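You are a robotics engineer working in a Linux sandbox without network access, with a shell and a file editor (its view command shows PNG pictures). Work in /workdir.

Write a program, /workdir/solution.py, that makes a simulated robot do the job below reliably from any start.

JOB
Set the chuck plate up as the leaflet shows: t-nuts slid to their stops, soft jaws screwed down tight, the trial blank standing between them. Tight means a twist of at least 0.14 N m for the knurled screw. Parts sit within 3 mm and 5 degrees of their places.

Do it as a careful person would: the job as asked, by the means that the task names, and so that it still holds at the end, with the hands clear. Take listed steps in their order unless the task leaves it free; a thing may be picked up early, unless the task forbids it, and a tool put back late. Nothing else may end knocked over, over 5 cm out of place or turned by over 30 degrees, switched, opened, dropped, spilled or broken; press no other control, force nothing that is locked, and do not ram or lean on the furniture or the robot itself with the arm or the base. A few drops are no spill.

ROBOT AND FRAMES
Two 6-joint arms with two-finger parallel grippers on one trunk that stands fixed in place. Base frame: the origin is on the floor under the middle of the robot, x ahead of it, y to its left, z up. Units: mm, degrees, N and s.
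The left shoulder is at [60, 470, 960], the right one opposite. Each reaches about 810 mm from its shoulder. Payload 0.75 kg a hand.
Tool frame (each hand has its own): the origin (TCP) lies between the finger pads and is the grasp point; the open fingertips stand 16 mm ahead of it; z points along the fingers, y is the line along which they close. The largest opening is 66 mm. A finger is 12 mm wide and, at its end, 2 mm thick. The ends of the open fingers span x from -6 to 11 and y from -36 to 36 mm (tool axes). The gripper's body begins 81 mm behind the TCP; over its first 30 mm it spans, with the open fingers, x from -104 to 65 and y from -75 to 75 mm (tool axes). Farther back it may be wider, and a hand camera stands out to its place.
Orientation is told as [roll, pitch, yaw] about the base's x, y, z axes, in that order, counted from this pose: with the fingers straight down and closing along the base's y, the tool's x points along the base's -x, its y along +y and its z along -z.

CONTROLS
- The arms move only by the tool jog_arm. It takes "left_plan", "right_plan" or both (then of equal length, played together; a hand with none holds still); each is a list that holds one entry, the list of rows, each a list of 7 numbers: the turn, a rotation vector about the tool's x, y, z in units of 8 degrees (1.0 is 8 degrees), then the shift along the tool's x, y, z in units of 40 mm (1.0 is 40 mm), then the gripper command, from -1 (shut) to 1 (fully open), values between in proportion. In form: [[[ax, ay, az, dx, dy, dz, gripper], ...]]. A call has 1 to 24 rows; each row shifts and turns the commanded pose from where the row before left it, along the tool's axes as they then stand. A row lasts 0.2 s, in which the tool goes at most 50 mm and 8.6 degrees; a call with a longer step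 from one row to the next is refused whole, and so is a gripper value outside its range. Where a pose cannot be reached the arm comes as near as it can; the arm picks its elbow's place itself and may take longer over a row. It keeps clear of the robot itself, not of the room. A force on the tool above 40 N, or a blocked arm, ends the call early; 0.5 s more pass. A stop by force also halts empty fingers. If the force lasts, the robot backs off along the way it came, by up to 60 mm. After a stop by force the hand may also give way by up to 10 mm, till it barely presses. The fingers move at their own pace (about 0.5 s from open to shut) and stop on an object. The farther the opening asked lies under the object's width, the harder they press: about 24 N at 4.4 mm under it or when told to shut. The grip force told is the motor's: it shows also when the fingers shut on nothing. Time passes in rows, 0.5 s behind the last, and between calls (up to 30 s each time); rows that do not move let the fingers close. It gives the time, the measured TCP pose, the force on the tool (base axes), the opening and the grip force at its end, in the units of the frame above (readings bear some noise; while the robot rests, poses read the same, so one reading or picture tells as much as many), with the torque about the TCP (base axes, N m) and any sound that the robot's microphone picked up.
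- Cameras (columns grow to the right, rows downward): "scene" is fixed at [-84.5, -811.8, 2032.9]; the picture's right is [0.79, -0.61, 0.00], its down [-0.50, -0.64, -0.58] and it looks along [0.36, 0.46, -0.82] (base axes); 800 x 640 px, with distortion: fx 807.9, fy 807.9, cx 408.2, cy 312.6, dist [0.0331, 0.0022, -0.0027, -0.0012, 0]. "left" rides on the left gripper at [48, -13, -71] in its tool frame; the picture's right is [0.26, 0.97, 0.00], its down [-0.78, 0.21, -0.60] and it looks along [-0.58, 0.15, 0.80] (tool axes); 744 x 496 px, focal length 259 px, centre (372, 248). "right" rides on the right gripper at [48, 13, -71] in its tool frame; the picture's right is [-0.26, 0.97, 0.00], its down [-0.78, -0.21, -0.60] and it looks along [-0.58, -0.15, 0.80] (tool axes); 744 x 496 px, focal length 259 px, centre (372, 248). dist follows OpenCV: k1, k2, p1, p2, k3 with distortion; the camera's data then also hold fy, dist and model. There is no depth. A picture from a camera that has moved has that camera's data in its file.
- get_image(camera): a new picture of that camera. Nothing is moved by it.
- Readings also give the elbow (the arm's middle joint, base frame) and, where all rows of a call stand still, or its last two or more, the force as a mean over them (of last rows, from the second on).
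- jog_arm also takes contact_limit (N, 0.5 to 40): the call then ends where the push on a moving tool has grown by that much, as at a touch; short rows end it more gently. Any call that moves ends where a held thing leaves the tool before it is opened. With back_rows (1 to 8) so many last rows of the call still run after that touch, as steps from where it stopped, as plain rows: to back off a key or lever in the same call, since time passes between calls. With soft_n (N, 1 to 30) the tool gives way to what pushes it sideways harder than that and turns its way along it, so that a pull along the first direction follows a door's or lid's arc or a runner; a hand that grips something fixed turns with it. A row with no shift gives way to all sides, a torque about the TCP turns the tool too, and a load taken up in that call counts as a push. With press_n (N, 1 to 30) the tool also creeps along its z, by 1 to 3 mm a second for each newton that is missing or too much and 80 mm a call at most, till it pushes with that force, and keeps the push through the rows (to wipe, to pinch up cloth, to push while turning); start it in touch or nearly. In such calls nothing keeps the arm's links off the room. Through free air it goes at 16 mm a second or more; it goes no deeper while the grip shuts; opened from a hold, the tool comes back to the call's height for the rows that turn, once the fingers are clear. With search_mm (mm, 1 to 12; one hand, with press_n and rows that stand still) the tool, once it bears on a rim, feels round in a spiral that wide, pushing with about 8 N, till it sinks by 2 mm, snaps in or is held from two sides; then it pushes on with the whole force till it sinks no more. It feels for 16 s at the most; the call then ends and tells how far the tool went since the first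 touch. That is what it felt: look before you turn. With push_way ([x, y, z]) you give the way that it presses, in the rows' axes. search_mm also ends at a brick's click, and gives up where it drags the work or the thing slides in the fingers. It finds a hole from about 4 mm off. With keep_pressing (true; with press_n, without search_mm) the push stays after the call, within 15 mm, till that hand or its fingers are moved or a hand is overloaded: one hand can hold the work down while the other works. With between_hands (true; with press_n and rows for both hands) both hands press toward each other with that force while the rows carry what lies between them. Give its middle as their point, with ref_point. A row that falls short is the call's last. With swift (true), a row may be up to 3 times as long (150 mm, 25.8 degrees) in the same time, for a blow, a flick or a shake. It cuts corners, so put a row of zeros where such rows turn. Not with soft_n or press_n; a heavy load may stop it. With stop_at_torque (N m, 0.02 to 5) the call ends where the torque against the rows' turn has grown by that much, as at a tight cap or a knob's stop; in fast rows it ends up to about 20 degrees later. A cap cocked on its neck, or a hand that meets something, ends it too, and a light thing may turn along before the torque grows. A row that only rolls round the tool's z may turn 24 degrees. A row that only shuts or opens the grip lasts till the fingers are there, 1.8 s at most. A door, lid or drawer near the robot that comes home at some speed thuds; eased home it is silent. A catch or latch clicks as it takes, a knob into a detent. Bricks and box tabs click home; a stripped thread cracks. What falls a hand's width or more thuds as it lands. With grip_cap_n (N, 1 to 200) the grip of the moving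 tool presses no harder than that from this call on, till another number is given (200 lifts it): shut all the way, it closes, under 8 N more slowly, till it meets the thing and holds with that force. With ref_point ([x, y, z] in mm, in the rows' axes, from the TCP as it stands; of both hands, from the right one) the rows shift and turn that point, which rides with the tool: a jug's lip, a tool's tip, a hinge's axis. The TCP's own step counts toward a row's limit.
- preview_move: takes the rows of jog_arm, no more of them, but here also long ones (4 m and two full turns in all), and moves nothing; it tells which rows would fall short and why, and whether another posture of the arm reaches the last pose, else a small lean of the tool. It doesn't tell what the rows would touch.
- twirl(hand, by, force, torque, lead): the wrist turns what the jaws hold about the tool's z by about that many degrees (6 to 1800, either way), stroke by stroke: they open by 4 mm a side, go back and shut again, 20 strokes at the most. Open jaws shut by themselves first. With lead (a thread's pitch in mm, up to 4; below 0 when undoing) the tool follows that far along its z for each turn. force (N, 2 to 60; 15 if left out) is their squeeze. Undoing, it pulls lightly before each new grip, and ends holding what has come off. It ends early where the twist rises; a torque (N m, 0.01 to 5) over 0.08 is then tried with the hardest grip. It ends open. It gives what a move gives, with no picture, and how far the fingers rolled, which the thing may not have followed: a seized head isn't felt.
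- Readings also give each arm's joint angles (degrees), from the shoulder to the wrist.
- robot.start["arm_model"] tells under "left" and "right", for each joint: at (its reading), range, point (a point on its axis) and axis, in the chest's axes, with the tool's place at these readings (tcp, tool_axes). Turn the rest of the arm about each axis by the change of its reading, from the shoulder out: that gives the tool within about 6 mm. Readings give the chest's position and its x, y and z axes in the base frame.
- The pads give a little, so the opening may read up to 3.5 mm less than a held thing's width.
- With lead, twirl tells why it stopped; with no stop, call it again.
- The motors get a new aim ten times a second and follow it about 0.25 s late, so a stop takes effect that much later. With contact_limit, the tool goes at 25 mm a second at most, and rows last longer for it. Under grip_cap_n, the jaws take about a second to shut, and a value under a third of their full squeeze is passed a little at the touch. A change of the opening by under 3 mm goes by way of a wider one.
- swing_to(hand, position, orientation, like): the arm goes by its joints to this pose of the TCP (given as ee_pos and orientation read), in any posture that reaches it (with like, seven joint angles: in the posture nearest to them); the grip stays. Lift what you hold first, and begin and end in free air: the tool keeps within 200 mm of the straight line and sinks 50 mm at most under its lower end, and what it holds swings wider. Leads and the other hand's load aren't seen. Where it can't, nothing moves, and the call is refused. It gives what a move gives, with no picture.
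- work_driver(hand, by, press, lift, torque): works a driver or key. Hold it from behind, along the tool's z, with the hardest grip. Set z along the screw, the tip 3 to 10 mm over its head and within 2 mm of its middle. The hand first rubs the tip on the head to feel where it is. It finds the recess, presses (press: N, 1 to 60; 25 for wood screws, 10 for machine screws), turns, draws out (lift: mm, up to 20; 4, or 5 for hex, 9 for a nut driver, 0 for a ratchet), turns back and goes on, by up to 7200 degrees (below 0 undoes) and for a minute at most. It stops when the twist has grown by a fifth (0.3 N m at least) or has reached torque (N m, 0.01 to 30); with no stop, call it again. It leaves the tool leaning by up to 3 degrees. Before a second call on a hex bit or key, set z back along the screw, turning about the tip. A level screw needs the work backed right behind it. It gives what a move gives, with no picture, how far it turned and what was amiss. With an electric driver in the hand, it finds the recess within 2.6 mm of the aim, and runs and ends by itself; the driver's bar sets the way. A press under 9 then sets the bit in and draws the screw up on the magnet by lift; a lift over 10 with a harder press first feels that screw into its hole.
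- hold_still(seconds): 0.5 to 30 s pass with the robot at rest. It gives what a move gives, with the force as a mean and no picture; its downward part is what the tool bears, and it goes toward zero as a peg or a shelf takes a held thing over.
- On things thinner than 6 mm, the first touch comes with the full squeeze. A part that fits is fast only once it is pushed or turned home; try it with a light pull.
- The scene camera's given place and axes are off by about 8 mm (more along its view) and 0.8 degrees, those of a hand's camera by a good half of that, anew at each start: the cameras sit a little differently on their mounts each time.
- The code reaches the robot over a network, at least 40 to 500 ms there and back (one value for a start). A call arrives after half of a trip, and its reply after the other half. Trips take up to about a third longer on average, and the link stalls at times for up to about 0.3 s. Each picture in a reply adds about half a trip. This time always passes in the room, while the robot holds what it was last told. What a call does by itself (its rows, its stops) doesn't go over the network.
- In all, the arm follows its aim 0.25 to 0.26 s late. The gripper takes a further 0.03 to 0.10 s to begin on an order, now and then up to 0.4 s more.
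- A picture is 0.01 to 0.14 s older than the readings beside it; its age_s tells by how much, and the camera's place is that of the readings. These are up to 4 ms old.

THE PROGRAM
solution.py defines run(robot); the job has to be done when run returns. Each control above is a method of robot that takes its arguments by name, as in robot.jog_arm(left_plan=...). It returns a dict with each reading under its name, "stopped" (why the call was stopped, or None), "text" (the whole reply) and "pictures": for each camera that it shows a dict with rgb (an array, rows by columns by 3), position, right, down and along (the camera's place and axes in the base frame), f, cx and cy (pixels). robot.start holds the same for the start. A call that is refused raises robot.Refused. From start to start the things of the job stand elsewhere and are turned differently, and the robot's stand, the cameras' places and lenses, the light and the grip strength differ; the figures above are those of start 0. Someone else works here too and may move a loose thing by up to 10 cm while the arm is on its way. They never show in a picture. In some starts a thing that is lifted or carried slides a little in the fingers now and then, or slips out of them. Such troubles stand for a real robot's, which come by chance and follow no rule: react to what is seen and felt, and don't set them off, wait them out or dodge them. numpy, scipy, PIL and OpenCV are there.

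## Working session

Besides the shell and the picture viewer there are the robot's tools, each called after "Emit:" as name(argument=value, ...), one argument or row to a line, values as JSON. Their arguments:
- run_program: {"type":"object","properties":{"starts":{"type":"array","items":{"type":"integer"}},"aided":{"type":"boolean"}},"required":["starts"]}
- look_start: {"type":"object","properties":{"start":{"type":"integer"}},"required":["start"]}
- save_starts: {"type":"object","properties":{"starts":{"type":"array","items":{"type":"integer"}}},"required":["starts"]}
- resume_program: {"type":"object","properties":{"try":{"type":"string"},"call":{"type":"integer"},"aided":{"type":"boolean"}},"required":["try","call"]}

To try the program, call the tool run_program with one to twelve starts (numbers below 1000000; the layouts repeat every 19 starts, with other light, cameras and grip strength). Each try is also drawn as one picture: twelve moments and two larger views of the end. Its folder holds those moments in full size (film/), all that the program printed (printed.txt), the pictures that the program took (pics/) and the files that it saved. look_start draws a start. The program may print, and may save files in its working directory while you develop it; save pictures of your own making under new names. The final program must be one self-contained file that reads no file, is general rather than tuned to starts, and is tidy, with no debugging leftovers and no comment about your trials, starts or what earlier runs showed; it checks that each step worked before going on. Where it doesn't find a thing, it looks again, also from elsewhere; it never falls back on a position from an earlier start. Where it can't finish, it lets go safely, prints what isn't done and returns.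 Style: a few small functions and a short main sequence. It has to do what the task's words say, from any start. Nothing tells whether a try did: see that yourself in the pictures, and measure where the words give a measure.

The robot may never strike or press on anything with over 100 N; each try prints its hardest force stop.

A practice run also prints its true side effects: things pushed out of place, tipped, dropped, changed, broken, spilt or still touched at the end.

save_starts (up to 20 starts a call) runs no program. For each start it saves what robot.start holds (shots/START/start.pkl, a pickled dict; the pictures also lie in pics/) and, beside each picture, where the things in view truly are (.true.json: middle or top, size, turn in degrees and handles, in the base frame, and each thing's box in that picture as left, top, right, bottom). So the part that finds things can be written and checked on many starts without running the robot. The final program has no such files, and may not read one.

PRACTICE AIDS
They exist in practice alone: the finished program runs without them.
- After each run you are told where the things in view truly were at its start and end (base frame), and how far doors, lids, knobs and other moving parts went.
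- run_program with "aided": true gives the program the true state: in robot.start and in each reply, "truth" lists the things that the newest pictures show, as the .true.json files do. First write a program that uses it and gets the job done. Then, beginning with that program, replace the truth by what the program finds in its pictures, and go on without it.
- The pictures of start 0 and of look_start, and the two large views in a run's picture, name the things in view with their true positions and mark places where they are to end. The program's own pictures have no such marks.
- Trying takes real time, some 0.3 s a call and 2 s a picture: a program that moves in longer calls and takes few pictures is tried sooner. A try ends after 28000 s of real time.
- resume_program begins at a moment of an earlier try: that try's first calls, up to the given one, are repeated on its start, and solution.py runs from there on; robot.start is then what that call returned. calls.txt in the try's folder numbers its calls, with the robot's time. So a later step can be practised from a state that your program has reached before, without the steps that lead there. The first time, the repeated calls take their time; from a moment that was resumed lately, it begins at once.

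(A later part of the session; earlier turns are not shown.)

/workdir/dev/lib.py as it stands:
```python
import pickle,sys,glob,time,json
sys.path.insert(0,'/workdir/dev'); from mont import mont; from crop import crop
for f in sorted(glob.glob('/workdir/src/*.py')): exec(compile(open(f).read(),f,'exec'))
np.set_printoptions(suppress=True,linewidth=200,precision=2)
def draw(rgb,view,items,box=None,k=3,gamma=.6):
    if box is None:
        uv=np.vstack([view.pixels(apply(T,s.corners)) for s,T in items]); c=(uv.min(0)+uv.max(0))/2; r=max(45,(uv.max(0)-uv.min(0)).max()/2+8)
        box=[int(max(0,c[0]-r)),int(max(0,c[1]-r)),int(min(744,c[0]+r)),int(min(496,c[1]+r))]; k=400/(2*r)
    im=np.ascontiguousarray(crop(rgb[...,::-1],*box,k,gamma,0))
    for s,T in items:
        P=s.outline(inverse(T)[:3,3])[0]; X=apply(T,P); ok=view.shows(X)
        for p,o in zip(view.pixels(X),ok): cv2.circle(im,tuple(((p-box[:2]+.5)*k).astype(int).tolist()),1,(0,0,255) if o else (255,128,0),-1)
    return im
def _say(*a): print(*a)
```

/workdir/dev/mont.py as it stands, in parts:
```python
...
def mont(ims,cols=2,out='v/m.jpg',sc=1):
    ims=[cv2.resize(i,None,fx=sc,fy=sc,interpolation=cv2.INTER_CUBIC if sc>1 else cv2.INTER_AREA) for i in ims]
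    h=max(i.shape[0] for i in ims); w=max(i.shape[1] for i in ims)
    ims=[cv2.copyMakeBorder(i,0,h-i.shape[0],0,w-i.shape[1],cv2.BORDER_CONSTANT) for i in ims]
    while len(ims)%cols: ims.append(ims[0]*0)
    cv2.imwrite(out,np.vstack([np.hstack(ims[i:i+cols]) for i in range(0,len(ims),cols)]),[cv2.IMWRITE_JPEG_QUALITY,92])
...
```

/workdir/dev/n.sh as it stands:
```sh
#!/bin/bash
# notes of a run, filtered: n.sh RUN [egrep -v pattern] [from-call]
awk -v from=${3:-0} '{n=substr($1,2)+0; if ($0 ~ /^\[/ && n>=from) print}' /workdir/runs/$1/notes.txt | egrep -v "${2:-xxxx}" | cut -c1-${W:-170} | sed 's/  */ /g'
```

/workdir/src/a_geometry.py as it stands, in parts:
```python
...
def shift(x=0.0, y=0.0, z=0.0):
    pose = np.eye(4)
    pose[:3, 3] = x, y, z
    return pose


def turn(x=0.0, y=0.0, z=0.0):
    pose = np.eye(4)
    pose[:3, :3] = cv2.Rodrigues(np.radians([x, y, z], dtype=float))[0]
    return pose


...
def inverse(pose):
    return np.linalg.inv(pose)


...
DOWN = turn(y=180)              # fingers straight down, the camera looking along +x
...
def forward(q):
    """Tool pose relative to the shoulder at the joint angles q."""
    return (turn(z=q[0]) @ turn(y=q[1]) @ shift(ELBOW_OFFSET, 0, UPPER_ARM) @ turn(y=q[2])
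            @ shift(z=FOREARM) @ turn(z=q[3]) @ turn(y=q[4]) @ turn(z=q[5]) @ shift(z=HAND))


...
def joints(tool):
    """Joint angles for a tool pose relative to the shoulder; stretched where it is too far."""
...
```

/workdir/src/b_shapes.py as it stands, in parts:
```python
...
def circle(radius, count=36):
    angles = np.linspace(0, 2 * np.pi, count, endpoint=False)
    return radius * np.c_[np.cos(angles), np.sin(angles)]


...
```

```bash
cd /workdir; for s in 0 4 8 22; do echo == $s; W=190 dev/n.sh 016_start$s 'feed|hold|t-nut \[|jaw \[|screw \[|block \[' | head -70; done
```

```text
== 0
[50 85s] plate [560.34 20.84 766. ] -60
[50 85s] blank [ 594.07 -145.07 740. ] -1
[50 85s] PLAN [(2, -17, array([565., 53.])), (2, 26, array([562., 4.])), (1, 26, array([513., 11.])), (2, -26, array([495., 56.])), (1, 17, array([463., 63.])), (2, -26, array([452., 1
[58 110s] at grip [-0.57 0.17 0.41 0.16 -0.01 0.2 ]
[59 111s] gap 17.7
[60 111s] gripped [-1.44 -0.04 0.01 0.04 0.11 -0.14]
[63 117s] spot [508. 392. 740.] 89 53 0
[65 121s] down [ 2.8 -0.62 0.51]
[68 126s] PLAN [(2, -17, array([565., 53.])), (2, 26, array([562., 4.])), (1, 26, array([513., 11.])), (2, -26, array([495., 56.])), (1, 17, array([463., 63.])), (2, -26, array([452., 
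[71 132s] plate [-1.25 -0.33 0.15] tries 1 from [40. 40. 0.] [559.43 21.77] -59.8 [([555.0, 20.0], 180.0)]
[76 139s] push -0.4 lag 15 F 15 z 775.0 [-0.06 -0.05 -0.26 0.07 0.2 -0.1 ]
[77 141s] push 0.5 lag 18 F 17 z 775.1 [ 0.97 3.53 3.88 -0.01 0.79 -0.83]
[78 142s] push 0.4 lag 25 F 5 z 780.9 [ 1.97 6.72 8.09 0.45 2.01 -0.83]
[79 143s] push 1.3 lag 28 F 6 z 780.8 [ 3.82 9.5 16.21 0.51 2.24 -1.36]
[80 144s] push 1.1 lag 34 F 10 z 779.7 [ 5.61 10.85 24.01 0.98 3.03 -1.32]
[81 145s] push 1.1 lag 40 F 16 z 779.2 [ 7.21 11.96 31. 1.3 3.57 -2.26]
[82 146s] push 1.0 lag 47 F 17 z 777.7 [ 8.69 12.9 37.57 1.48 3.99 -2.87]
[83 148s] push 0.8 lag 53 F 19 z 777.6 [ 9.99 13.6 43.08 1.75 4.76 -3.33]
[84 149s] push 0.8 lag 59 F 25 z 776.9 [11.26 14.33 48.51 1.88 5.42 -3.53]
[89 157s] plate [ 1.96 -0.84 0.59] tries 1 from [ 0. 80. 0.] [559.66 21.18] -60.0 [([555.0, 20.0], 180.0)]
[89 157s] PLAN [(1, 26, array([513., 36.])), (1, 26, array([464., 28.])), (2, -26, array([433., 66.])), (2, -26, array([422., 114.]))] []
[91 161s] plate [-0.15 -0.21 -0. ] tries 1 from [-80. 0. 30.] [559.41 21.21] -60.0 [([555.0, 20.0], 180.0)]
[98 172s] push -0.7 lag 16 F 17 z 780.5 [ 0.87 -0.28 1.34 0.07 0.32 -0.16]
[99 173s] push 2.0 lag 13 F 19 z 782.3 [ 5.08 -1.07 7.41 0.05 1.19 0.33]
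[100 174s] push 2.4 lag 18 F 8 z 786.0 [10.13 -0.55 14.36 -0.34 4.85 -1.74]
[101 176s] push 4.5 lag 17 F 17 z 785.9 [15.66 -0.3 24.09 -0.35 4.5 -0.97]
[102 177s] push 4.4 lag 24 F 17 z 785.9 [21.34 0.82 33.62 -0.59 6.4 -1.7 ]
[103 178s] push 5.2 lag 27 F 25 z 785.8 [26.58 1.99 43.36 -0.82 6.62 -0.66]
[104 179s] push 5.2 lag 33 F 23 z 786.1 [31.96 3.41 52.94 -1.11 8.08 -0.38]
[105 180s] push 5.4 lag 38 F 36 z 785.8 [37.29 4.94 62.76 -1.24 8.98 0.08]
[110 187s] plate [ 8.84 4.39 -5.49] tries 1 from [-80. 0. 0.] [559. 21.25] -60.1 [([554.0, 21.0], -180.0)]
[110 187s] PLAN [(1, 26, array([512., 36.])), (1, 26, array([464., 28.])), (2, -26, array([433., 66.])), (2, -26, array([422., 114.]))] []
[112 192s] plate [ 0.05 -0.09 -0. ] tries 1 from [-80. -40. 30.] [558.95 21.16] -60.1 [([554.0, 21.0], -180.0)]
[117 200s] push -0.5 lag 16 F 16 z 780.1 [ 0.62 -0.64 0.97 0. 0.3 -0.08]
[118 201s] push 2.2 lag 13 F 21 z 781.5 [ 4.63 -2.7 6.89 0.02 0.99 0.15]
[119 203s] push 2.5 lag 18 F 6 z 785.3 [ 9.24 -3.69 13.54 -0.31 4.4 -1.57]
[120 204s] push 4.6 lag 17 F 14 z 785.3 [14.54 -4.31 22.96 -0.26 3.98 -0.72]
[121 205s] push 4.5 lag 23 F 15 z 785.5 [19.98 -4.05 32.22 -0.47 5.9 -1.32]
[122 206s] push 4.8 lag 28 F 24 z 785.4 [25.15 -3.94 41.8 -0.58 6.28 -0.22]
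[123 207s] push 4.8 lag 34 F 29 z 785.4 [30.34 -3.72 51.26 -0.84 7.21 0.49]
[124 208s] push 4.8 lag 40 F 37 z 785.4 [35.57 -3.62 60.72 -0.95 8.25 1.06]
[129 216s] plate [ 8. 4.06 -4.83] tries 1 from [-80. 0. 0.] [558.71 21.16] -60.1 [([554.0, 21.0], -179.0)]
[129 216s] PLAN [(1, 26, array([512., 36.])), (1, 26, array([463., 28.])), (2, -26, array([433., 66.])), (2, -26, array([422., 114.]))] []
[131 220s] plate [ 0.01 -0.03 0.04] tries 1 from [-80. -40. 30.] [558.69 21.14] -60.1 [([554.0, 21.0], -179.0)]
[136 229s] push -0.4 lag 15 F 16 z 780.0 [ 0.53 -0.8 0.86 0.1 0.24 -0.35]
[137 230s] push 2.2 lag 13 F 22 z 781.0 [ 4.49 -1.62 6.7 0. 1.02 -0.35]
[138 232s] push 2.4 lag 18 F 6 z 785.5 [ 8.87 -1.6 13.01 -0.34 4.19 -2.15]
[139 233s] push 4.7 lag 17 F 15 z 785.6 [14.22 -1.57 22.51 -0.27 3.78 -1.19]
[140 234s] push 4.5 lag 23 F 15 z 785.5 [19.75 -0.62 31.85 -0.59 5.82 -1.99]
[141 235s] push 5.2 lag 27 F 24 z 785.5 [24.81 0.21 41.42 -0.54 5.97 -0.73]
[142 236s] push 5.2 lag 33 F 24 z 785.6 [30.01 1.31 50.85 -0.77 7.25 -0.68]
[143 238s] push 5.4 lag 38 F 35 z 785.3 [35.22 2.41 60.41 -1.09 8.31 -0.45]
[148 245s] plate [ 8.93 4.19 -5.4 ] tries 1 from [-80. 0. 0.] [558.15 21. ] -60.1 [([553.0, 21.0], -179.0)]
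[148 245s] PLAN [(1, 26, array([511., 35.])), (1, 26, array([463., 28.])), (2, -26, array([432., 66.])), (2, -26, array([421., 114.]))] []
[150 249s] plate [-0.05 0.09 0.04] tries 1 from [-80. -40. 30.] [558.21 21.09] -60.1 [([553.0, 21.0], -179.0)]
[155 257s] push -0.5 lag 16 F 16 z 780.5 [ 0.22 0.17 0.34 -0.17 0.17 0.17]
[156 258s] push 2.6 lag 11 F 20 z 782.0 [ 4.33 -0.14 6.48 -0.28 0.73 0.95]
[157 260s] push 2.8 lag 17 F 6 z 785.2 [ 9.17 0.61 13.29 -0.61 4.49 -1.29]
[158 261s] push 5.3 lag 15 F 16 z 785.2 [14.21 1.4 22.66 -0.52 3.72 -0.27]
[159 262s] push 5.1 lag 21 F 15 z 785.2 [19.49 3.18 31.79 -0.89 5.69 -1.27]
[160 263s] push 5.6 lag 26 F 23 z 785.0 [24.31 4.84 41.16 -1.15 5.96 -0.15]
[161 264s] push 5.5 lag 32 F 28 z 785.1 [29.21 6.61 50.34 -1.35 7.07 0.3 ]
[162 266s] push 5.6 lag 38 F 36 z 785.0 [34.17 8.29 59.59 -1.5 8.19 0.73]
[167 273s] plate [ 9.28 4.15 -5.59] tries 1 from [-80. 0. 0.] [557.56 20.8 ] -60.1 [([553.0, 22.0], -179.0)]
[167 273s] PLAN [(1, 26, array([511., 35.])), (1, 26, array([462., 28.])), (2, -26, array([431., 66.])), (2, -26, array([420., 114.]))] []
[169 277s] plate [-0.1 0.25 0.06] tries 1 from [-80. -40. 30.] [557.73 21.01] -60.0 [([553.0, 22.0], -179.0)]
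[175 287s] push -0.5 lag 15 F 16 z 779.2 [ 0.1 -0.25 0.16 0.06 -0.01 0.15]
[176 288s] push 2.3 lag 13 F 20 z 780.7 [ 3.68 -0.87 5.52 0.07 0.72 0.52]
[177 290s] push 2.5 lag 18 F 5 z 785.3 [ 7.94 -0.51 11.63 -0.18 4.09 -1.26]
[178 291s] push 4.8 lag 16 F 13 z 785.2 [13.11 -0.18 21. -0.09 3.63 -0.57]
== 4
[50 71s] plate [493.52 -13.54 766. ] -59
[50 71s] blank [ 607.94 -261.16 740. ] -0
[50 71s] PLAN [(1, 26, array([446., 0.])), (2, -26, array([435., 48.])), (1, 9, array([419., 55.])), (2, -26, array([422., 104.]))] []
[52 82s] plate [-0.49 0.22 0.26] tries 1 from [-80. -40. 30.] [493.45 -13.01] -59.0 [([492.0, -9.0], -59.0)]
[61 91s] push 19.4 lag -49 F 19 z 850.6 [21.76 7.44 56. 4.15 -0.22 3.78]
[62 92s] push 20.0 lag -45 F 19 z 849.1 [ 47.6 23.96 104.93 0.52 12.95 -5.3 ]
[63 92s] push 21.2 lag -43 F 18 z 848.9 [ 72.02 40.08 153.4 -3.22 25.75 -14.32]
[64 93s] push 21.3 lag -37 F 18 z 848.8 [ 96.56 56.25 201.66 -7.31 39.02 -24.17]
[65 94s] push 21.3 lag -32 F 19 z 848.8 [121.13 72.46 249.83 -11.47 52.35 -34.16]
[66 95s] push 21.4 lag -26 F 19 z 848.7 [145.6 88.53 298.07 -15.57 65.63 -44.16]
[67 96s] push 21.4 lag -20 F 19 z 848.6 [170.08 104.61 346.23 -19.7 78.93 -54.26]
[68 96s] push 21.4 lag -14 F 18 z 848.4 [194.52 120.63 394.33 -23.83 92.24 -64.38]
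[69 97s] push 21.4 lag -8 F 19 z 848.3 [218.94 136.63 442.3 -27.99 105.56 -74.58]
[70 98s] push 21.4 lag -2 F 19 z 848.3 [243.31 152.53 490.22 -32.08 118.88 -84.76]
[71 99s] push 21.4 lag 4 F 20 z 848.2 [267.7 168.37 538.15 -36.18 132.2 -95.01]
[72 100s] push 21.4 lag 10 F 24 z 847.4 [ 291.98 184.21 586.05 -40.29 145.46 -105.28]
[73 100s] push 21.6 lag 16 F 22 z 847.3 [ 313. 198.75 635.17 -43.34 156.5 -115.11]
[74 101s] push 21.5 lag 22 F 23 z 847.2 [ 334.02 213.5 684.19 -46.49 167.6 -124.96]
[75 102s] push 21.5 lag 28 F 24 z 847.2 [ 355.03 228.3 733.13 -49.63 178.69 -134.8 ]
[76 103s] push 21.5 lag 34 F 23 z 847.2 [ 376.04 243.09 782.08 -52.77 189.77 -144.63]
[77 104s] push 21.7 lag 39 F 24 z 847.1 [ 396.48 257.42 831.26 -55.77 200.49 -154.35]
[78 104s] push 21.7 lag 45 F 23 z 847.1 [ 416.95 271.89 880.35 -58.85 211.33 -164.17]
[79 105s] push 21.7 lag 51 F 23 z 847.1 [ 437.42 286.35 929.44 -61.92 222.15 -173.98]
[80 106s] push 21.7 lag 57 F 20 z 847.1 [ 457.89 300.86 978.52 -64.98 232.97 -183.76]
== 8
[50 83s] plate [551.66 67. 766. ] -60
[50 83s] blank [581.11 -98.14 740. ] -0
[50 83s] PLAN [(1, 26, array([505., 81.])), (2, -26, array([494., 129.])), (1, 26, array([447., 144.]))] []
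[52 94s] plate [ 0.34 0.15 -0.25] tries 1 from [-80. 0. 30.] [551.96 66.78] -60.3 [([555.0, 70.0], 180.0)]
[57 102s] push -0.1 lag 14 F 21 z 778.0 [ 0.12 0.32 0.28 -0. 0.11 -0.03]
[58 104s] push 1.7 lag 14 F 26 z 779.3 [2.54 0.14 5.36 0.03 1.39 0.18]
[59 105s] push 2.4 lag 18 F 5 z 783.9 [ 5.34 0.52 11.26 -0.12 3.86 -1.11]
[60 106s] push 5.8 lag 13 F 14 z 783.8 [ 8.73 0.66 20.39 -0.19 3.36 -1.02]
[61 107s] push 5.5 lag 20 F 15 z 783.8 [12.29 1.93 29.33 -0.52 5.75 -2.88]
[62 108s] push 6.2 lag 24 F 23 z 783.7 [15.19 2.96 38.53 -0.76 5.48 -0.74]
[63 110s] push 6.1 lag 30 F 25 z 783.7 [18.33 4.21 47.54 -1.04 6.69 -0.37]
[64 111s] push 6.2 lag 36 F 31 z 783.5 [21.46 5.48 56.55 -1.29 7.86 -0.09]
== 22
[50 89s] plate [442.98 154.76 766. ] -18
[50 89s] blank [500.24 -40.01 740. ] 0
[50 89s] PLAN [] []
[59 112s] at grip [ 0.54 -0.5 0.6 0.15 -0.05 0.1 ]
[60 114s] gap 17.8
[61 114s] gripped [-0.12 -0.14 0.29 -0.1 0. 0.07]
[64 120s] plate [0.22 0.2 0.19] tries 1 from [-120. 0. 54.] [443.24 154.88] -17.6 [([447.0, 160.0], -17.0)]
[70 130s] lined up [ 0.13 -0.05 1.2 ]
[80 147s] nudge 0.421109640674842
[80 147s] FIT t-nut 0 True
[95 168s] at grip [-0.67 0.4 -0.27 -0.11 -0.09 -0.1 ]
[96 169s] gap 17.8
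[97 169s] gripped [ 0.16 0.11 0.15 -0.11 -0.03 -0.07]
[100 175s] plate [-1.54 -1.53 -0.27] tries 1 from [ 0. -80. 36.] [441.32 153.89] -17.8 [([447.0, 160.0], -17.0)]
[103 181s] lined up [0.34 0.42 1.29]
[114 199s] nudge 0.1660557439367357
[114 199s] FIT t-nut 1 True
[127 218s] at grip [-0.15 0.71 -0.15 0.1 -0.07 -0.01]
[128 219s] gap 17.8
[129 219s] gripped [ 0.39 0.68 0. -0.13 -0.01 0.06]
[132 227s] plate [-1. 0.2 -0.04] tries 1 from [80. 80. 66.] [440.43 154.38] -17.9 [([447.0, 160.0], -17.0)]
[136 234s] lined up [ 0.58 0.21 -0.16]
[148 261s] NOT IN
[151 267s] STOP the left arm: stopped in row 8 (left hand): the held thing left the tool; the commanded pose is now the measured one
[156 272s] [('t-nut', [322.0, 103.0, 751.0], 103), ('t-nut', [432.0, 225.0, 780.0], 0), ('t-nut', [509.0, 141.0, 780.0], 0)]
```

View /workdir/runs/016_start4/film.png

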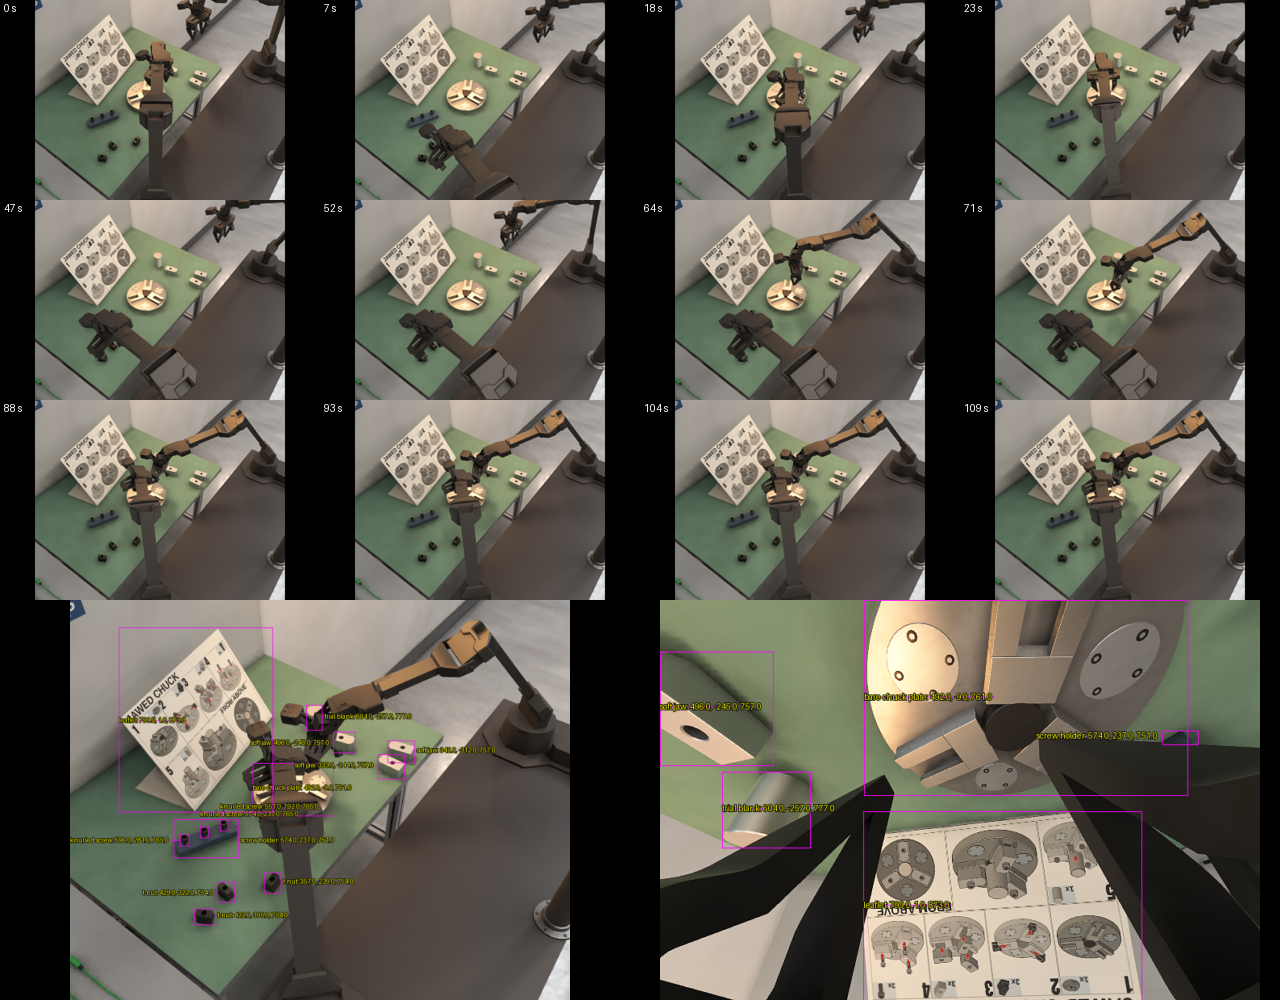

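```bash
cd /workdir/dev && cat calls.py && cat > st.py <<'E'
from lib import *
sh=shift(60,470,960)
def jac(q):
    T=forward(q); J=np.zeros((6,6))
    for i in range(6):
        d=np.zeros(6); d[i]=1e-3; T2=forward(q+d)
        J[:3,i]=(T2-T)[:3,3]/np.radians(1e-3)/1000; J[3:,i]=Rotation.from_matrix(T2[:3,:3]@T[:3,:3].T).as_rotvec()/np.radians(1e-3)
    return J
def pose(r):
    t=shift(*r['left_ee_pos']); t[:3,:3]=Rotation.from_euler('xyz',r['left_orientation'],degrees=True).as_matrix(); return inverse(sh)@t@DOWN
X=[];Y=[];Q=[]
for run in sys.argv[1:]:
    st,L=pickle.load(open(f'/workdir/runs/{run}/log.pkl','rb')); aim=None
    for k,kw,r in L:
        if k=='swing_to' and kw['hand']=='left':
            aim=pose({'left_ee_pos':kw['position'],'left_orientation':kw['orientation']}); continue
        if k!='jog_arm' or 'left_plan' not in kw or aim is None: continue
        for row in kw['left_plan'][0]:
            row=np.array(row); aim=aim@shift(*row[3:6]*40)@turn(*row[:3]*8)
        if r['stopped']: aim=None; continue
        q=joints(pose(r)); tau=jac(q).T@np.r_[r['left_wrist_force'],r['left_torque']]
        X.append(tau);Y.append(joints(aim)-q);Q.append(q)
X,Y,Q=map(np.array,(X,Y,Q))
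for j in range(6):
    ok=abs(Y[:,j])<25
    lev=np.c_[np.sin(np.radians(Q[:,1]+11)),np.sin(np.radians(Q[:,1]+Q[:,2])),np.sin(np.radians(Q[:,1]+Q[:,2]+Q[:,4]))]
    A=np.c_[X[:,j],np.ones(len(X)),lev][ok]; c=np.linalg.lstsq(A,Y[ok,j],rcond=None)[0]
    print(j,np.round(c,3),'rms %.3f'%np.std(A@c-Y[ok,j]),'tau range',X[ok,j].min().round(2),X[ok,j].max().round(2))
E
python3 st.py 016_start0; python3 st.py 016_start8;  python3 st.py 016_start22
```

```text
import pickle,sys,numpy as np
st,L=pickle.load(open(f'/workdir/runs/{sys.argv[1]}/log.pkl','rb')); h=sys.argv[4] if len(sys.argv)>4 else 'left'
for i,(k,kw,r) in enumerate(L,1):
    if int(sys.argv[2])<=i<=int(sys.argv[3]):
        if k=='get_image': print(i,'pic'); continue
        pl=kw.get(h+'_plan'); n=len(pl[0]) if pl else 0
        print(i,k[:5],n,'%.1f'%r['time'],r[h+'_ee_pos'],r[h+'_orientation'],'F',r[h+'_wrist_force'],'T',r[h+'_torque'],r[h+'_finger_gap'],r[h+'_grasp_force'],(r['stopped'] or '')[:70],r.get('sound','') )
0 [-0.72 -0.3  -0.42  0.58  0.04] rms 0.285 tau range -7.36 2.42
1 [-0.24 -1.35 -0.02  0.39 -1.93] rms 0.821 tau range -26.72 1.42
2 [-0.18  0.17  0.05 -0.6   0.94] rms 0.507 tau range -17.73 1.29
3 [-0.7   1.19 -0.01 -1.22  0.15] rms 0.224 tau range -2.06 0.53
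4 [-0.37 -2.44  0.28  2.5  -1.49] rms 0.521 tau range -6.02 1.35
5 [-2.72 -1.46  0.01  1.48 -0.17] rms 0.281 tau range -0.09 0.09
0 [ 0.05 -2.09 -0.33  2.37 -0.03] rms 0.154 tau range -0.52 0.8
1 [-0.2  -8.1  -0.29  7.94 -0.77] rms 0.730 tau range -20.16 0.94
2 [-0.24  5.74 -0.39 -6.56  0.19] rms 0.389 tau range -13.4 1.31
3 [-0.07 -0.39 -0.07  0.51 -0.28] rms 0.111 tau range -0.15 0.23
4 [-0.28 -8.64  0.22  9.03  0.24] rms 0.402 tau range -4.62 0.95
5 [-3.59 -0.59 -0.08  0.56 -0.01] rms 0.250 tau range -0.04 0.05
0 [-0.62 -0.4  -0.3   0.49  0.21] rms 0.214 tau range -1.47 2.0
1 [-0.25  0.27 -0.8  -0.69 -4.82] rms 0.666 tau range -5.62 8.69
2 [-0.27  0.58  0.25 -1.46  1.78] rms 0.267 tau range -3.85 1.97
3 [-0.47  0.15  0.18 -0.27  0.81] rms 0.222 tau range -0.53 0.65
4 [-0.21 -0.33 -0.28  0.62 -1.53] rms 0.241 tau range -4.08 1.66
5 [-4.67 -0.93 -0.35  1.05 -0.23] rms 0.308 tau range -0.05 0.16
```

```bash
cd /workdir; W=200 dev/n.sh 016_start22 'xxx' 125 | head -60; ls runs/016_start22 runs/016_start22/film
```

```text
[127 218s] at grip [-0.15 0.71 -0.15 0.1 -0.07 -0.01]
[128 219s] gap 17.8
[129 219s] gripped [ 0.39 0.68 0. -0.13 -0.01 0.06]
[132 227s] hold t-nut [-0.04 -0.14 -0.07 0.1 -0.15 -0.01] 0.71 [ 0.37 -0.12 -0.35 0.1 -4.27 0.16] 0.73
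[132 227s] plate [-1. 0.2 -0.04] tries 1 from [80. 80. 66.] [440.43 154.38] -17.9 [([447.0, 160.0], -17.0)]
[136 234s] lined up [ 0.58 0.21 -0.16]
[138 237s] feed -1.6 of 2.4 (16.0) [ 1.18 -1.3 -0.93] [ 1.6 -4.7 8.7]
[139 239s] feed -1.0 of 5.9 (16.0) [ 0.45 -0.49 -1.03] [ 0.2 -4. 5.6]
[141 244s] feed 2.5 of 6.0 (16.0) [ 0.38 -0.42 -0.91] [ 0.5 -3.2 9. ]
[142 246s] feed 2.7 of 9.5 (16.0) [ 0.27 -0.3 -1.01] [ 1. -4.8 8.7]
[144 250s] feed 6.0 of 9.3 (16.0) [ 0.1 -0.11 -0.98] [-0.3 -0.5 11.4]
[145 252s] feed 6.2 of 17.3 (16.0) [ 0.07 -0.08 -0.98] [-1.3 -3.2 6.7]
[147 257s] feed 8.5 of 16.5 (16.0) [ 0.64 -0.71 -0.78] [ 1. -4.3 10. ]
[148 261s] NOT IN
[151 267s] STOP the left arm: stopped in row 8 (left hand): the held thing left the tool; the commanded pose is now the measured one
[151 267s] DROPPED t-nut [427.46 142.48 814.86]
[156 272s] [('t-nut', [322.0, 103.0, 751.0], 103), ('t-nut', [432.0, 225.0, 780.0], 0), ('t-nut', [509.0, 141.0, 780.0], 0)]
runs/016_start22:
calls.txt
film
film.png
log.pkl
notes.txt
pics
printed.txt
solution.py

runs/016_start22/film:
00_0s.png
01_16s.png
02_34s.png
03_65s.png
04_82s.png
05_108s.png
06_121s.png
07_144s.png
08_171s.png
09_201s.png
10_239s.png
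11_273s.png
```

```bash
cd /workdir/dev; python3 calls.py 016_start22 128 153; W=200 ./n.sh 016_start22 'xxx' 60 | head -36; cat show.py; python3 show.py 016_start22 '(129,132,156)' 1 2
```

```text
128 jog_a 2 219.3 [343.0, 443.5, 774.5] [0.7, 0.5, -48.6] F [0.5, 0.4, 5.0] T [-0.05, -0.02, -0.03] 17.8 28.0  
129 pic
130 jog_a 3 221.4 [343.6, 443.6, 786.2] [0.7, 0.8, -48.4] F [-0.9, -0.2, -3.5] T [-0.02, -0.06, -0.02] 17.8 28.1  
131 jog_a 20 226.9 [433.9, 154.6, 869.7] [-0.4, 1.3, -136.6] F [-3.1, 2.3, -1.4] T [-0.05, -0.03, 0.02] 17.8 27.7  
132 pic
133 jog_a 7 230.0 [353.3, 74.3, 828.5] [0.0, 1.7, -136.5] F [-2.8, 2.8, -0.1] T [0.01, 0.0, 0.0] 17.8 28.5  
134 jog_a 2 231.2 [355.1, 76.2, 815.4] [0.1, 1.3, -136.5] F [0.5, -0.4, -1.1] T [0.04, 0.03, -0.02] 17.8 27.8  
135 jog_a 2 232.5 [354.1, 73.6, 806.8] [0.3, 1.5, -137.0] F [-1.2, 1.8, -1.6] T [0.02, 0.07, 0.03] 17.8 28.4  
136 jog_a 2 233.9 [355.7, 74.3, 805.6] [0.4, 1.5, -137.1] F [-2.3, 1.3, -0.7] T [0.0, -0.03, -0.01] 17.8 27.6  
137 jog_a 5 235.8 [356.9, 73.4, 801.3] [0.6, 1.5, -136.9] F [-1.2, 2.1, 2.0] T [0.18, 0.04, 0.01] 17.8 27.7  
138 jog_a 3 237.3 [356.6, 73.3, 800.8] [0.6, 1.1, -137.4] F [1.6, -4.7, 8.7] T [0.21, -0.08, 0.01] 17.8 27.9  
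139 jog_a 4 238.9 [356.3, 74.4, 800.7] [0.4, 1.2, -138.1] F [0.2, -4.0, 5.6] T [-0.06, -0.11, -0.04] 17.8 28.0  
140 jog_a 13 242.4 [358.8, 76.6, 800.8] [0.4, 1.5, -136.3] F [-0.8, 1.4, 1.7] T [0.07, -0.02, 0.01] 17.8 27.6  
141 jog_a 3 243.9 [358.9, 76.8, 800.8] [0.4, 1.2, -136.7] F [0.5, -3.2, 9.0] T [0.04, -0.09, 0.0] 17.8 28.1  
142 jog_a 4 245.6 [358.9, 77.1, 800.7] [0.4, 1.2, -137.4] F [1.0, -4.8, 8.7] T [-0.01, -0.03, 0.01] 17.8 28.1  
143 jog_a 12 248.9 [360.9, 79.3, 800.8] [0.2, 1.5, -136.4] F [-2.2, 3.4, 0.2] T [-0.03, -0.1, 0.0] 17.8 27.8  
144 jog_a 3 250.3 [361.3, 79.5, 800.7] [0.2, 1.1, -137.1] F [-0.3, -0.5, 11.4] T [0.11, -0.08, 0.0] 17.8 27.8  
145 jog_a 5 252.2 [361.4, 79.7, 800.7] [0.2, 1.1, -137.7] F [-1.3, -3.2, 6.7] T [-0.07, 0.02, 0.0] 17.8 27.7  
146 jog_a 13 255.7 [363.5, 80.5, 801.0] [0.4, 1.4, -136.7] F [-2.2, 2.3, 1.7] T [-0.01, 0.03, 0.0] 17.8 27.8  
147 jog_a 4 257.3 [363.5, 80.6, 800.9] [0.4, 1.3, -137.4] F [1.0, -4.3, 10.0] T [0.13, 0.08, -0.02] 17.8 27.9  
148 jog_a 14 261.0 [365.5, 82.2, 801.0] [0.3, 1.6, -137.3] F [-0.9, 1.6, 1.3] T [-0.03, -0.02, 0.0] 17.8 28.1  
149 jog_a 4 262.6 [365.5, 82.3, 802.1] [0.2, 1.7, -136.1] F [7.3, -2.2, -15.7] T [-0.26, 0.0, -0.16] 17.8 27.7  
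150 jog_a 3 264.4 [367.4, 84.3, 806.6] [-0.7, 1.8, -136.4] F [12.7, -13.6, -24.0] T [-0.27, -0.15, -0.17] 17.8 28.4  
151 jog_a 8 266.7 [429.1, 143.6, 850.3] [1.2, 1.5, -136.2] F [0.9, -0.4, 0.3] T [0.02, -0.03, -0.01] 0.0 22.4 stopped in row 8 (left hand): the held thing left the tool; the comman 
152 jog_a 2 268.2 [429.8, 141.8, 876.0] [1.8, 1.2, -135.9] F [0.5, -0.2, -2.3] T [-0.05, 0.01, 0.0] 0.0 22.8  
153 jog_a 2 269.9 [430.3, 142.3, 877.5] [1.9, 1.3, -135.8] F [1.7, -1.2, -0.2] T [0.04, 0.03, 0.0] 65.9 0.1  
[60 114s] gap 17.8
[61 114s] gripped [-0.12 -0.14 0.29 -0.1 0. 0.07]
[64 120s] hold t-nut [-0.03 -0.11 0.03 0.1 -0.23 -0.01] 0.88 [ 0.07 -0.11 0.02 0.15 -0.61 0.04] 0.88
[64 120s] plate [0.22 0.2 0.19] tries 1 from [-120. 0. 54.] [443.24 154.88] -17.6 [([447.0, 160.0], -17.0)]
[70 130s] lined up [ 0.13 -0.05 1.2 ]
[72 134s] feed 3.4 of 4.3 (16.0) [ 0.32 1. -0.41] [ 5.6 -4.4 -0.9]
[73 135s] feed 6.0 of 7.8 (16.0) [ 0.3 0.96 -0.23] [ 5.3 -4.9 -2. ]
[74 137s] feed 14.1 of 15.8 (16.0) [ 0.15 0.46 -0.36] [ 5.8 -3.8 -1.9]
[75 139s] feed 7.1 of 8.0 (35.9) [0.04 0.13 0.18] [ 6. -3.3 -2.6]
[76 140s] feed 15.0 of 16.0 (35.9) [ 0.04 0.14 -0.04] [ 5.4 -2.6 -2.7]
[77 142s] feed 23.3 of 24.0 (35.9) [ 0.02 0.05 -0.07] [ 5. -3.6 -2.2]
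[78 144s] feed 32.5 of 32.0 (35.9) [0.04 0.13 0.1 ] [ 3.5 -3.1 -2.7]
[79 145s] feed 36.1 of 39.4 (35.9) [0.07 0.21 0.17] [ 8.2 -5.2 -4.3]
[80 147s] nudge 0.421109640674842
[80 147s] FIT t-nut 0 True
[84 152s] INSPECT t-nut [-0.96 0.09 0.02 0.2 0.08 -0.13] 0.96
[87 157s] found t-nut [344.04 380.75 740. ] 149.1 off 1.1 -0.3
[89 159s] found t-nut [343.89 380.79 740. ] 149.0 off 0.2 -0.0
[95 168s] at grip [-0.67 0.4 -0.27 -0.11 -0.09 -0.1 ]
[96 169s] gap 17.8
[97 169s] gripped [ 0.16 0.11 0.15 -0.11 -0.03 -0.07]
[100 175s] hold t-nut [ 0. -0.17 0.04 0.1 -0.08 -0.05] 0.79 [ 0.04 -0.2 0.02 0.1 -0.17 -0.06] 0.80
[100 175s] plate [-1.54 -1.53 -0.27] tries 1 from [ 0. -80. 36.] [441.32 153.89] -17.8 [([447.0, 160.0], -17.0)]
[103 181s] lined up [0.34 0.42 1.29]
[105 184s] feed 0.9 of 2.3 (16.0) [ 0.6 0.13 -0.29] [-3.4 2.3 3.7]
[106 185s] feed 4.2 of 5.8 (16.0) [ 1.45 0.31 -0.4 ] [-2.2 3.8 3.5]
[107 187s] feed 4.8 of 9.3 (16.0) [ 1.29 0.28 -0.2 ] [-5.5 5.2 5.8]
[108 189s] feed 15.1 of 17.3 (16.0) [ 1.31 0.28 -0.34] [-3.4 3.2 4.2]
[109 190s] feed 7.0 of 8.0 (34.9) [-0.76 -0.16 -0.02] [-2.9 1.6 0.3]
[110 192s] feed 13.7 of 16.0 (34.9) [ 0.28 0.06 -0.23] [-3.6 2.1 -0.3]
[111 194s] feed 22.4 of 24.0 (34.9) [ 0.16 0.03 -0.05] [-3.2 2.5 0.6]
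[112 196s] feed 30.5 of 32.0 (34.9) [0.09 0.02 0.02] [-1.6 2.3 0.2]
[113 198s] feed 34.0 of 38.4 (34.9) [ 0.43 0.09 -0.16] [-5.4 5.3 4. ]
[114 199s] nudge 0.1660557439367357
[114 199s] FIT t-nut 1 True
[118 205s] INSPECT t-nut [ 0.27 0.27 0.49 -0.07 -0.01 0.41] 0.91
import pickle,sys,cv2,numpy as np
sys.path.insert(0,'/workdir/dev'); from mont import mont
st,L=pickle.load(open(f'/workdir/runs/{sys.argv[1]}/log.pkl','rb'))
sel=eval(sys.argv[2]); sc=float(sys.argv[3]); cols=int(sys.argv[4]); box=eval(sys.argv[5]) if len(sys.argv)>5 else (0,0,744,496); ims=[]
for i,(k,kw,rep) in enumerate(L,1):
    if i in sel and rep.get('pictures'):
        p=list(rep['pictures'].values())[0]; im=cv2.imdecode(np.frombuffer(p['rgb'],np.uint8),1)[box[1]:box[3],box[0]:box[2],::-1]; im=(255*(im/255.)**.7).astype(np.uint8).copy()
        im=cv2.resize(im,None,fx=sc,fy=sc,interpolation=cv2.INTER_CUBIC if sc>1 else cv2.INTER_AREA); cv2.putText(im,str(i),(4,18),0,.6,(0,255,255),2); ims.append(im)
mont(ims,cols,'/workdir/v/m.jpg')
```

View /workdir/v/m.jpg

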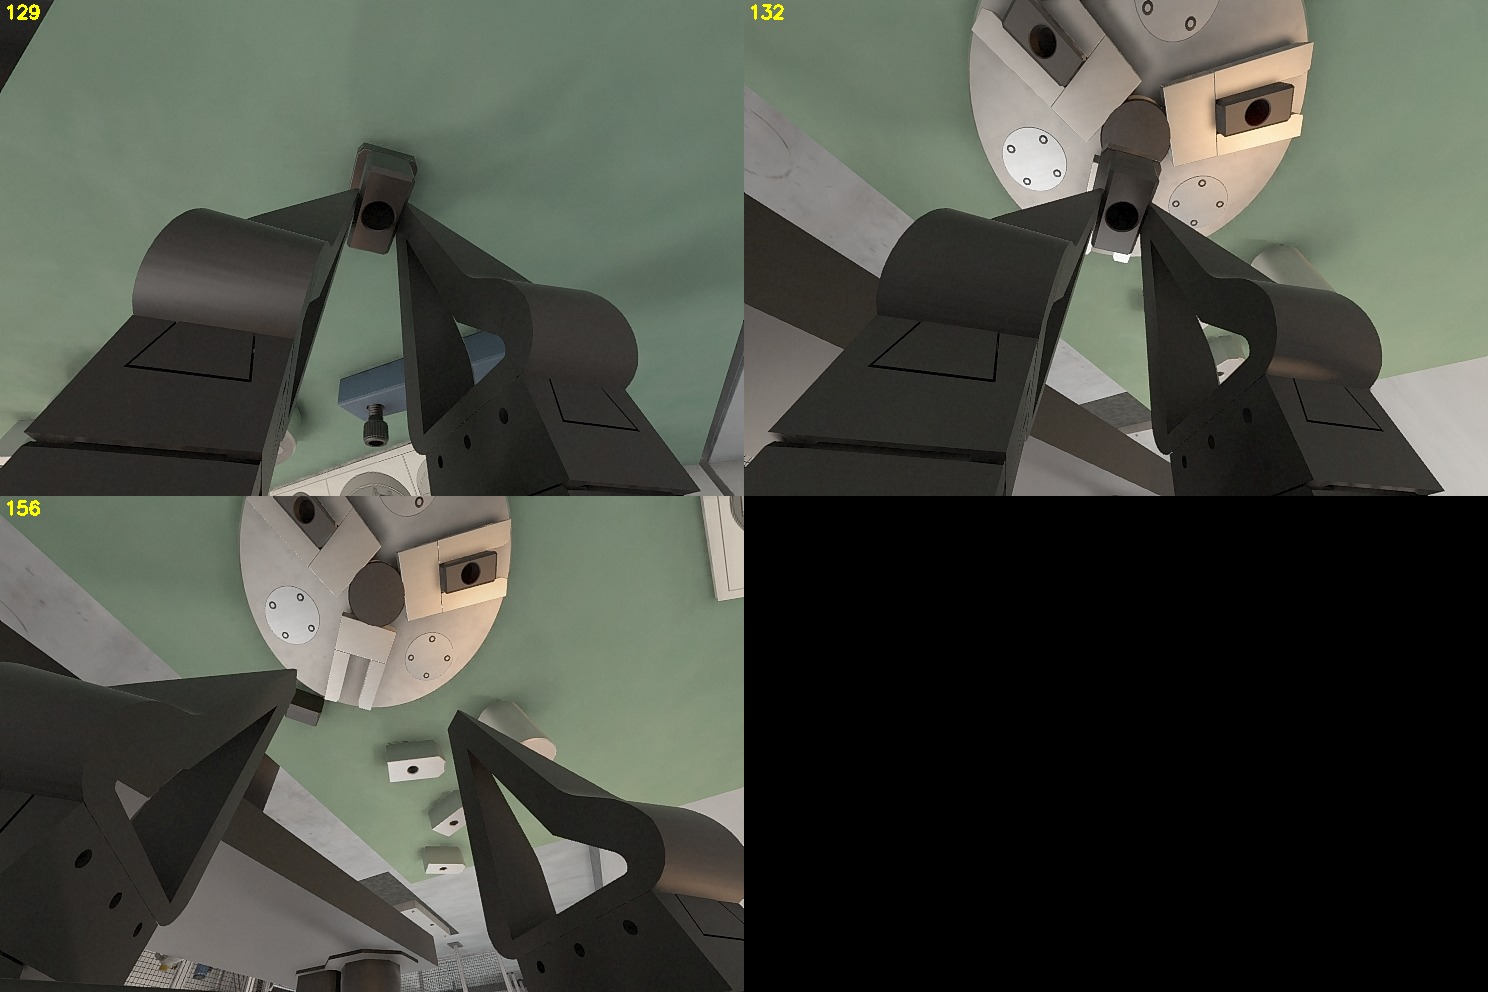

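```bash
cd /workdir/dev && cat >> st.py <<'E'
ims=[]
for j in range(6):
    im=np.full((400,500,3),255,np.uint8); x,y=X[:,j],Y[:,j]; ok=abs(y)<25
    x0,x1,y0,y1=x[ok].min(),x[ok].max(),y[ok].min(),y[ok].max()
    for a,b in zip(x[ok],y[ok]): cv2.circle(im,(int(20+460*(a-x0)/(x1-x0)),int(380-360*(b-y0)/(y1-y0))),2,(200,0,0),-1)
    cv2.putText(im,'j%d tau %.2f..%.2f dq %.2f..%.2f'%(j,x0,x1,y0,y1),(60,15),0,.5,(0,0,255),1); ims.append(im)
mont(ims,3,'/workdir/v/m.jpg')
E
python3 st.py 016_start0 016_start8 016_start22; python3 calls.py 016_start0 72 86
```

```text
0 [-0.71 -0.46 -0.34  0.63  0.1 ] rms 0.271 tau range -7.36 2.42
1 [-0.24 -0.12 -0.39 -0.62 -1.72] rms 0.802 tau range -26.72 8.69
2 [-0.19  0.6   0.06 -1.25  1.27] rms 0.476 tau range -17.73 1.97
3 [-0.67  0.27  0.06 -0.27  0.03] rms 0.225 tau range -2.06 0.65
4 [-0.34 -0.65  0.09  0.72 -1.14] rms 0.482 tau range -6.02 1.66
5 [-3.67 -1.09 -0.16  1.12  0.13] rms 0.292 tau range -0.09 0.16
72 jog_a 2 133.6 [515.8, 28.7, 826.0] [10.4, -13.1, -88.8] F [-3.1, 3.2, 0.2] T [-0.06, -0.07, 0.0] 0.0 19.1  
73 jog_a 4 135.2 [476.0, -19.5, 812.1] [10.4, -12.7, -88.9] F [-3.8, 4.3, 0.4] T [-0.03, -0.01, -0.01] 0.0 18.4  
74 jog_a 4 136.8 [475.5, -18.5, 786.3] [10.5, -12.7, -88.9] F [-0.1, -0.4, 1.0] T [0.06, 0.06, 0.01] 0.0 19.5  
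75 jog_a 3 138.2 [474.9, -11.5, 784.2] [10.4, -12.6, -89.0] F [5.7, -6.5, -1.6] T [0.1, 0.02, 0.0] 0.0 18.7  
76 jog_a 2 139.4 [468.7, -8.6, 789.5] [10.5, -13.3, -89.7] F [6.8, -12.8, -3.1] T [0.0, -0.01, 0.01] 0.0 18.9  
77 jog_a 2 140.6 [468.6, -8.5, 789.6] [10.8, -13.7, -89.6] F [7.3, -14.7, -2.4] T [-0.03, 0.04, -0.02] 0.0 18.7  
78 jog_a 2 141.8 [468.3, -6.1, 795.5] [10.4, -12.2, -90.0] F [-2.1, -4.2, -0.8] T [-0.21, -0.08, -0.01] 0.0 18.8  
79 jog_a 2 143.0 [469.8, -6.3, 795.4] [10.6, -12.5, -90.1] F [-2.4, -4.9, 2.6] T [0.01, 0.08, -0.05] 0.0 18.8  
80 jog_a 2 144.2 [470.4, -6.4, 794.3] [10.7, -12.0, -91.3] F [-4.5, -5.5, 6.8] T [-0.09, -0.11, 0.04] 0.0 18.7  
81 jog_a 2 145.3 [470.9, -6.7, 793.8] [10.4, -11.9, -90.8] F [-6.2, -4.3, 13.6] T [0.03, 0.02, -0.02] 0.0 19.0  
82 jog_a 2 146.5 [471.5, -7.4, 792.3] [10.5, -12.5, -90.6] F [-6.2, -4.8, 15.0] T [-0.01, -0.07, 0.07] 0.0 18.7  
83 jog_a 2 147.7 [471.7, -7.4, 792.2] [10.3, -12.6, -90.0] F [-6.7, -8.1, 16.2] T [-0.09, 0.0, 0.08] 0.0 18.5  
84 jog_a 2 148.9 [472.2, -7.8, 791.5] [10.5, -12.7, -90.0] F [-6.5, -10.5, 21.5] T [0.11, 0.15, 0.07] 0.0 19.0  
85 jog_a 4 150.6 [475.8, -14.2, 783.1] [10.2, -11.9, -89.3] F [-3.1, 3.6, 0.8] T [-0.05, -0.06, -0.01] 0.0 18.8  
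86 jog_a 4 152.2 [476.4, -14.8, 819.3] [10.0, -11.6, -89.5] F [0.5, -0.5, -1.6] T [-0.05, -0.05, -0.01] 0.0 18.8  
```

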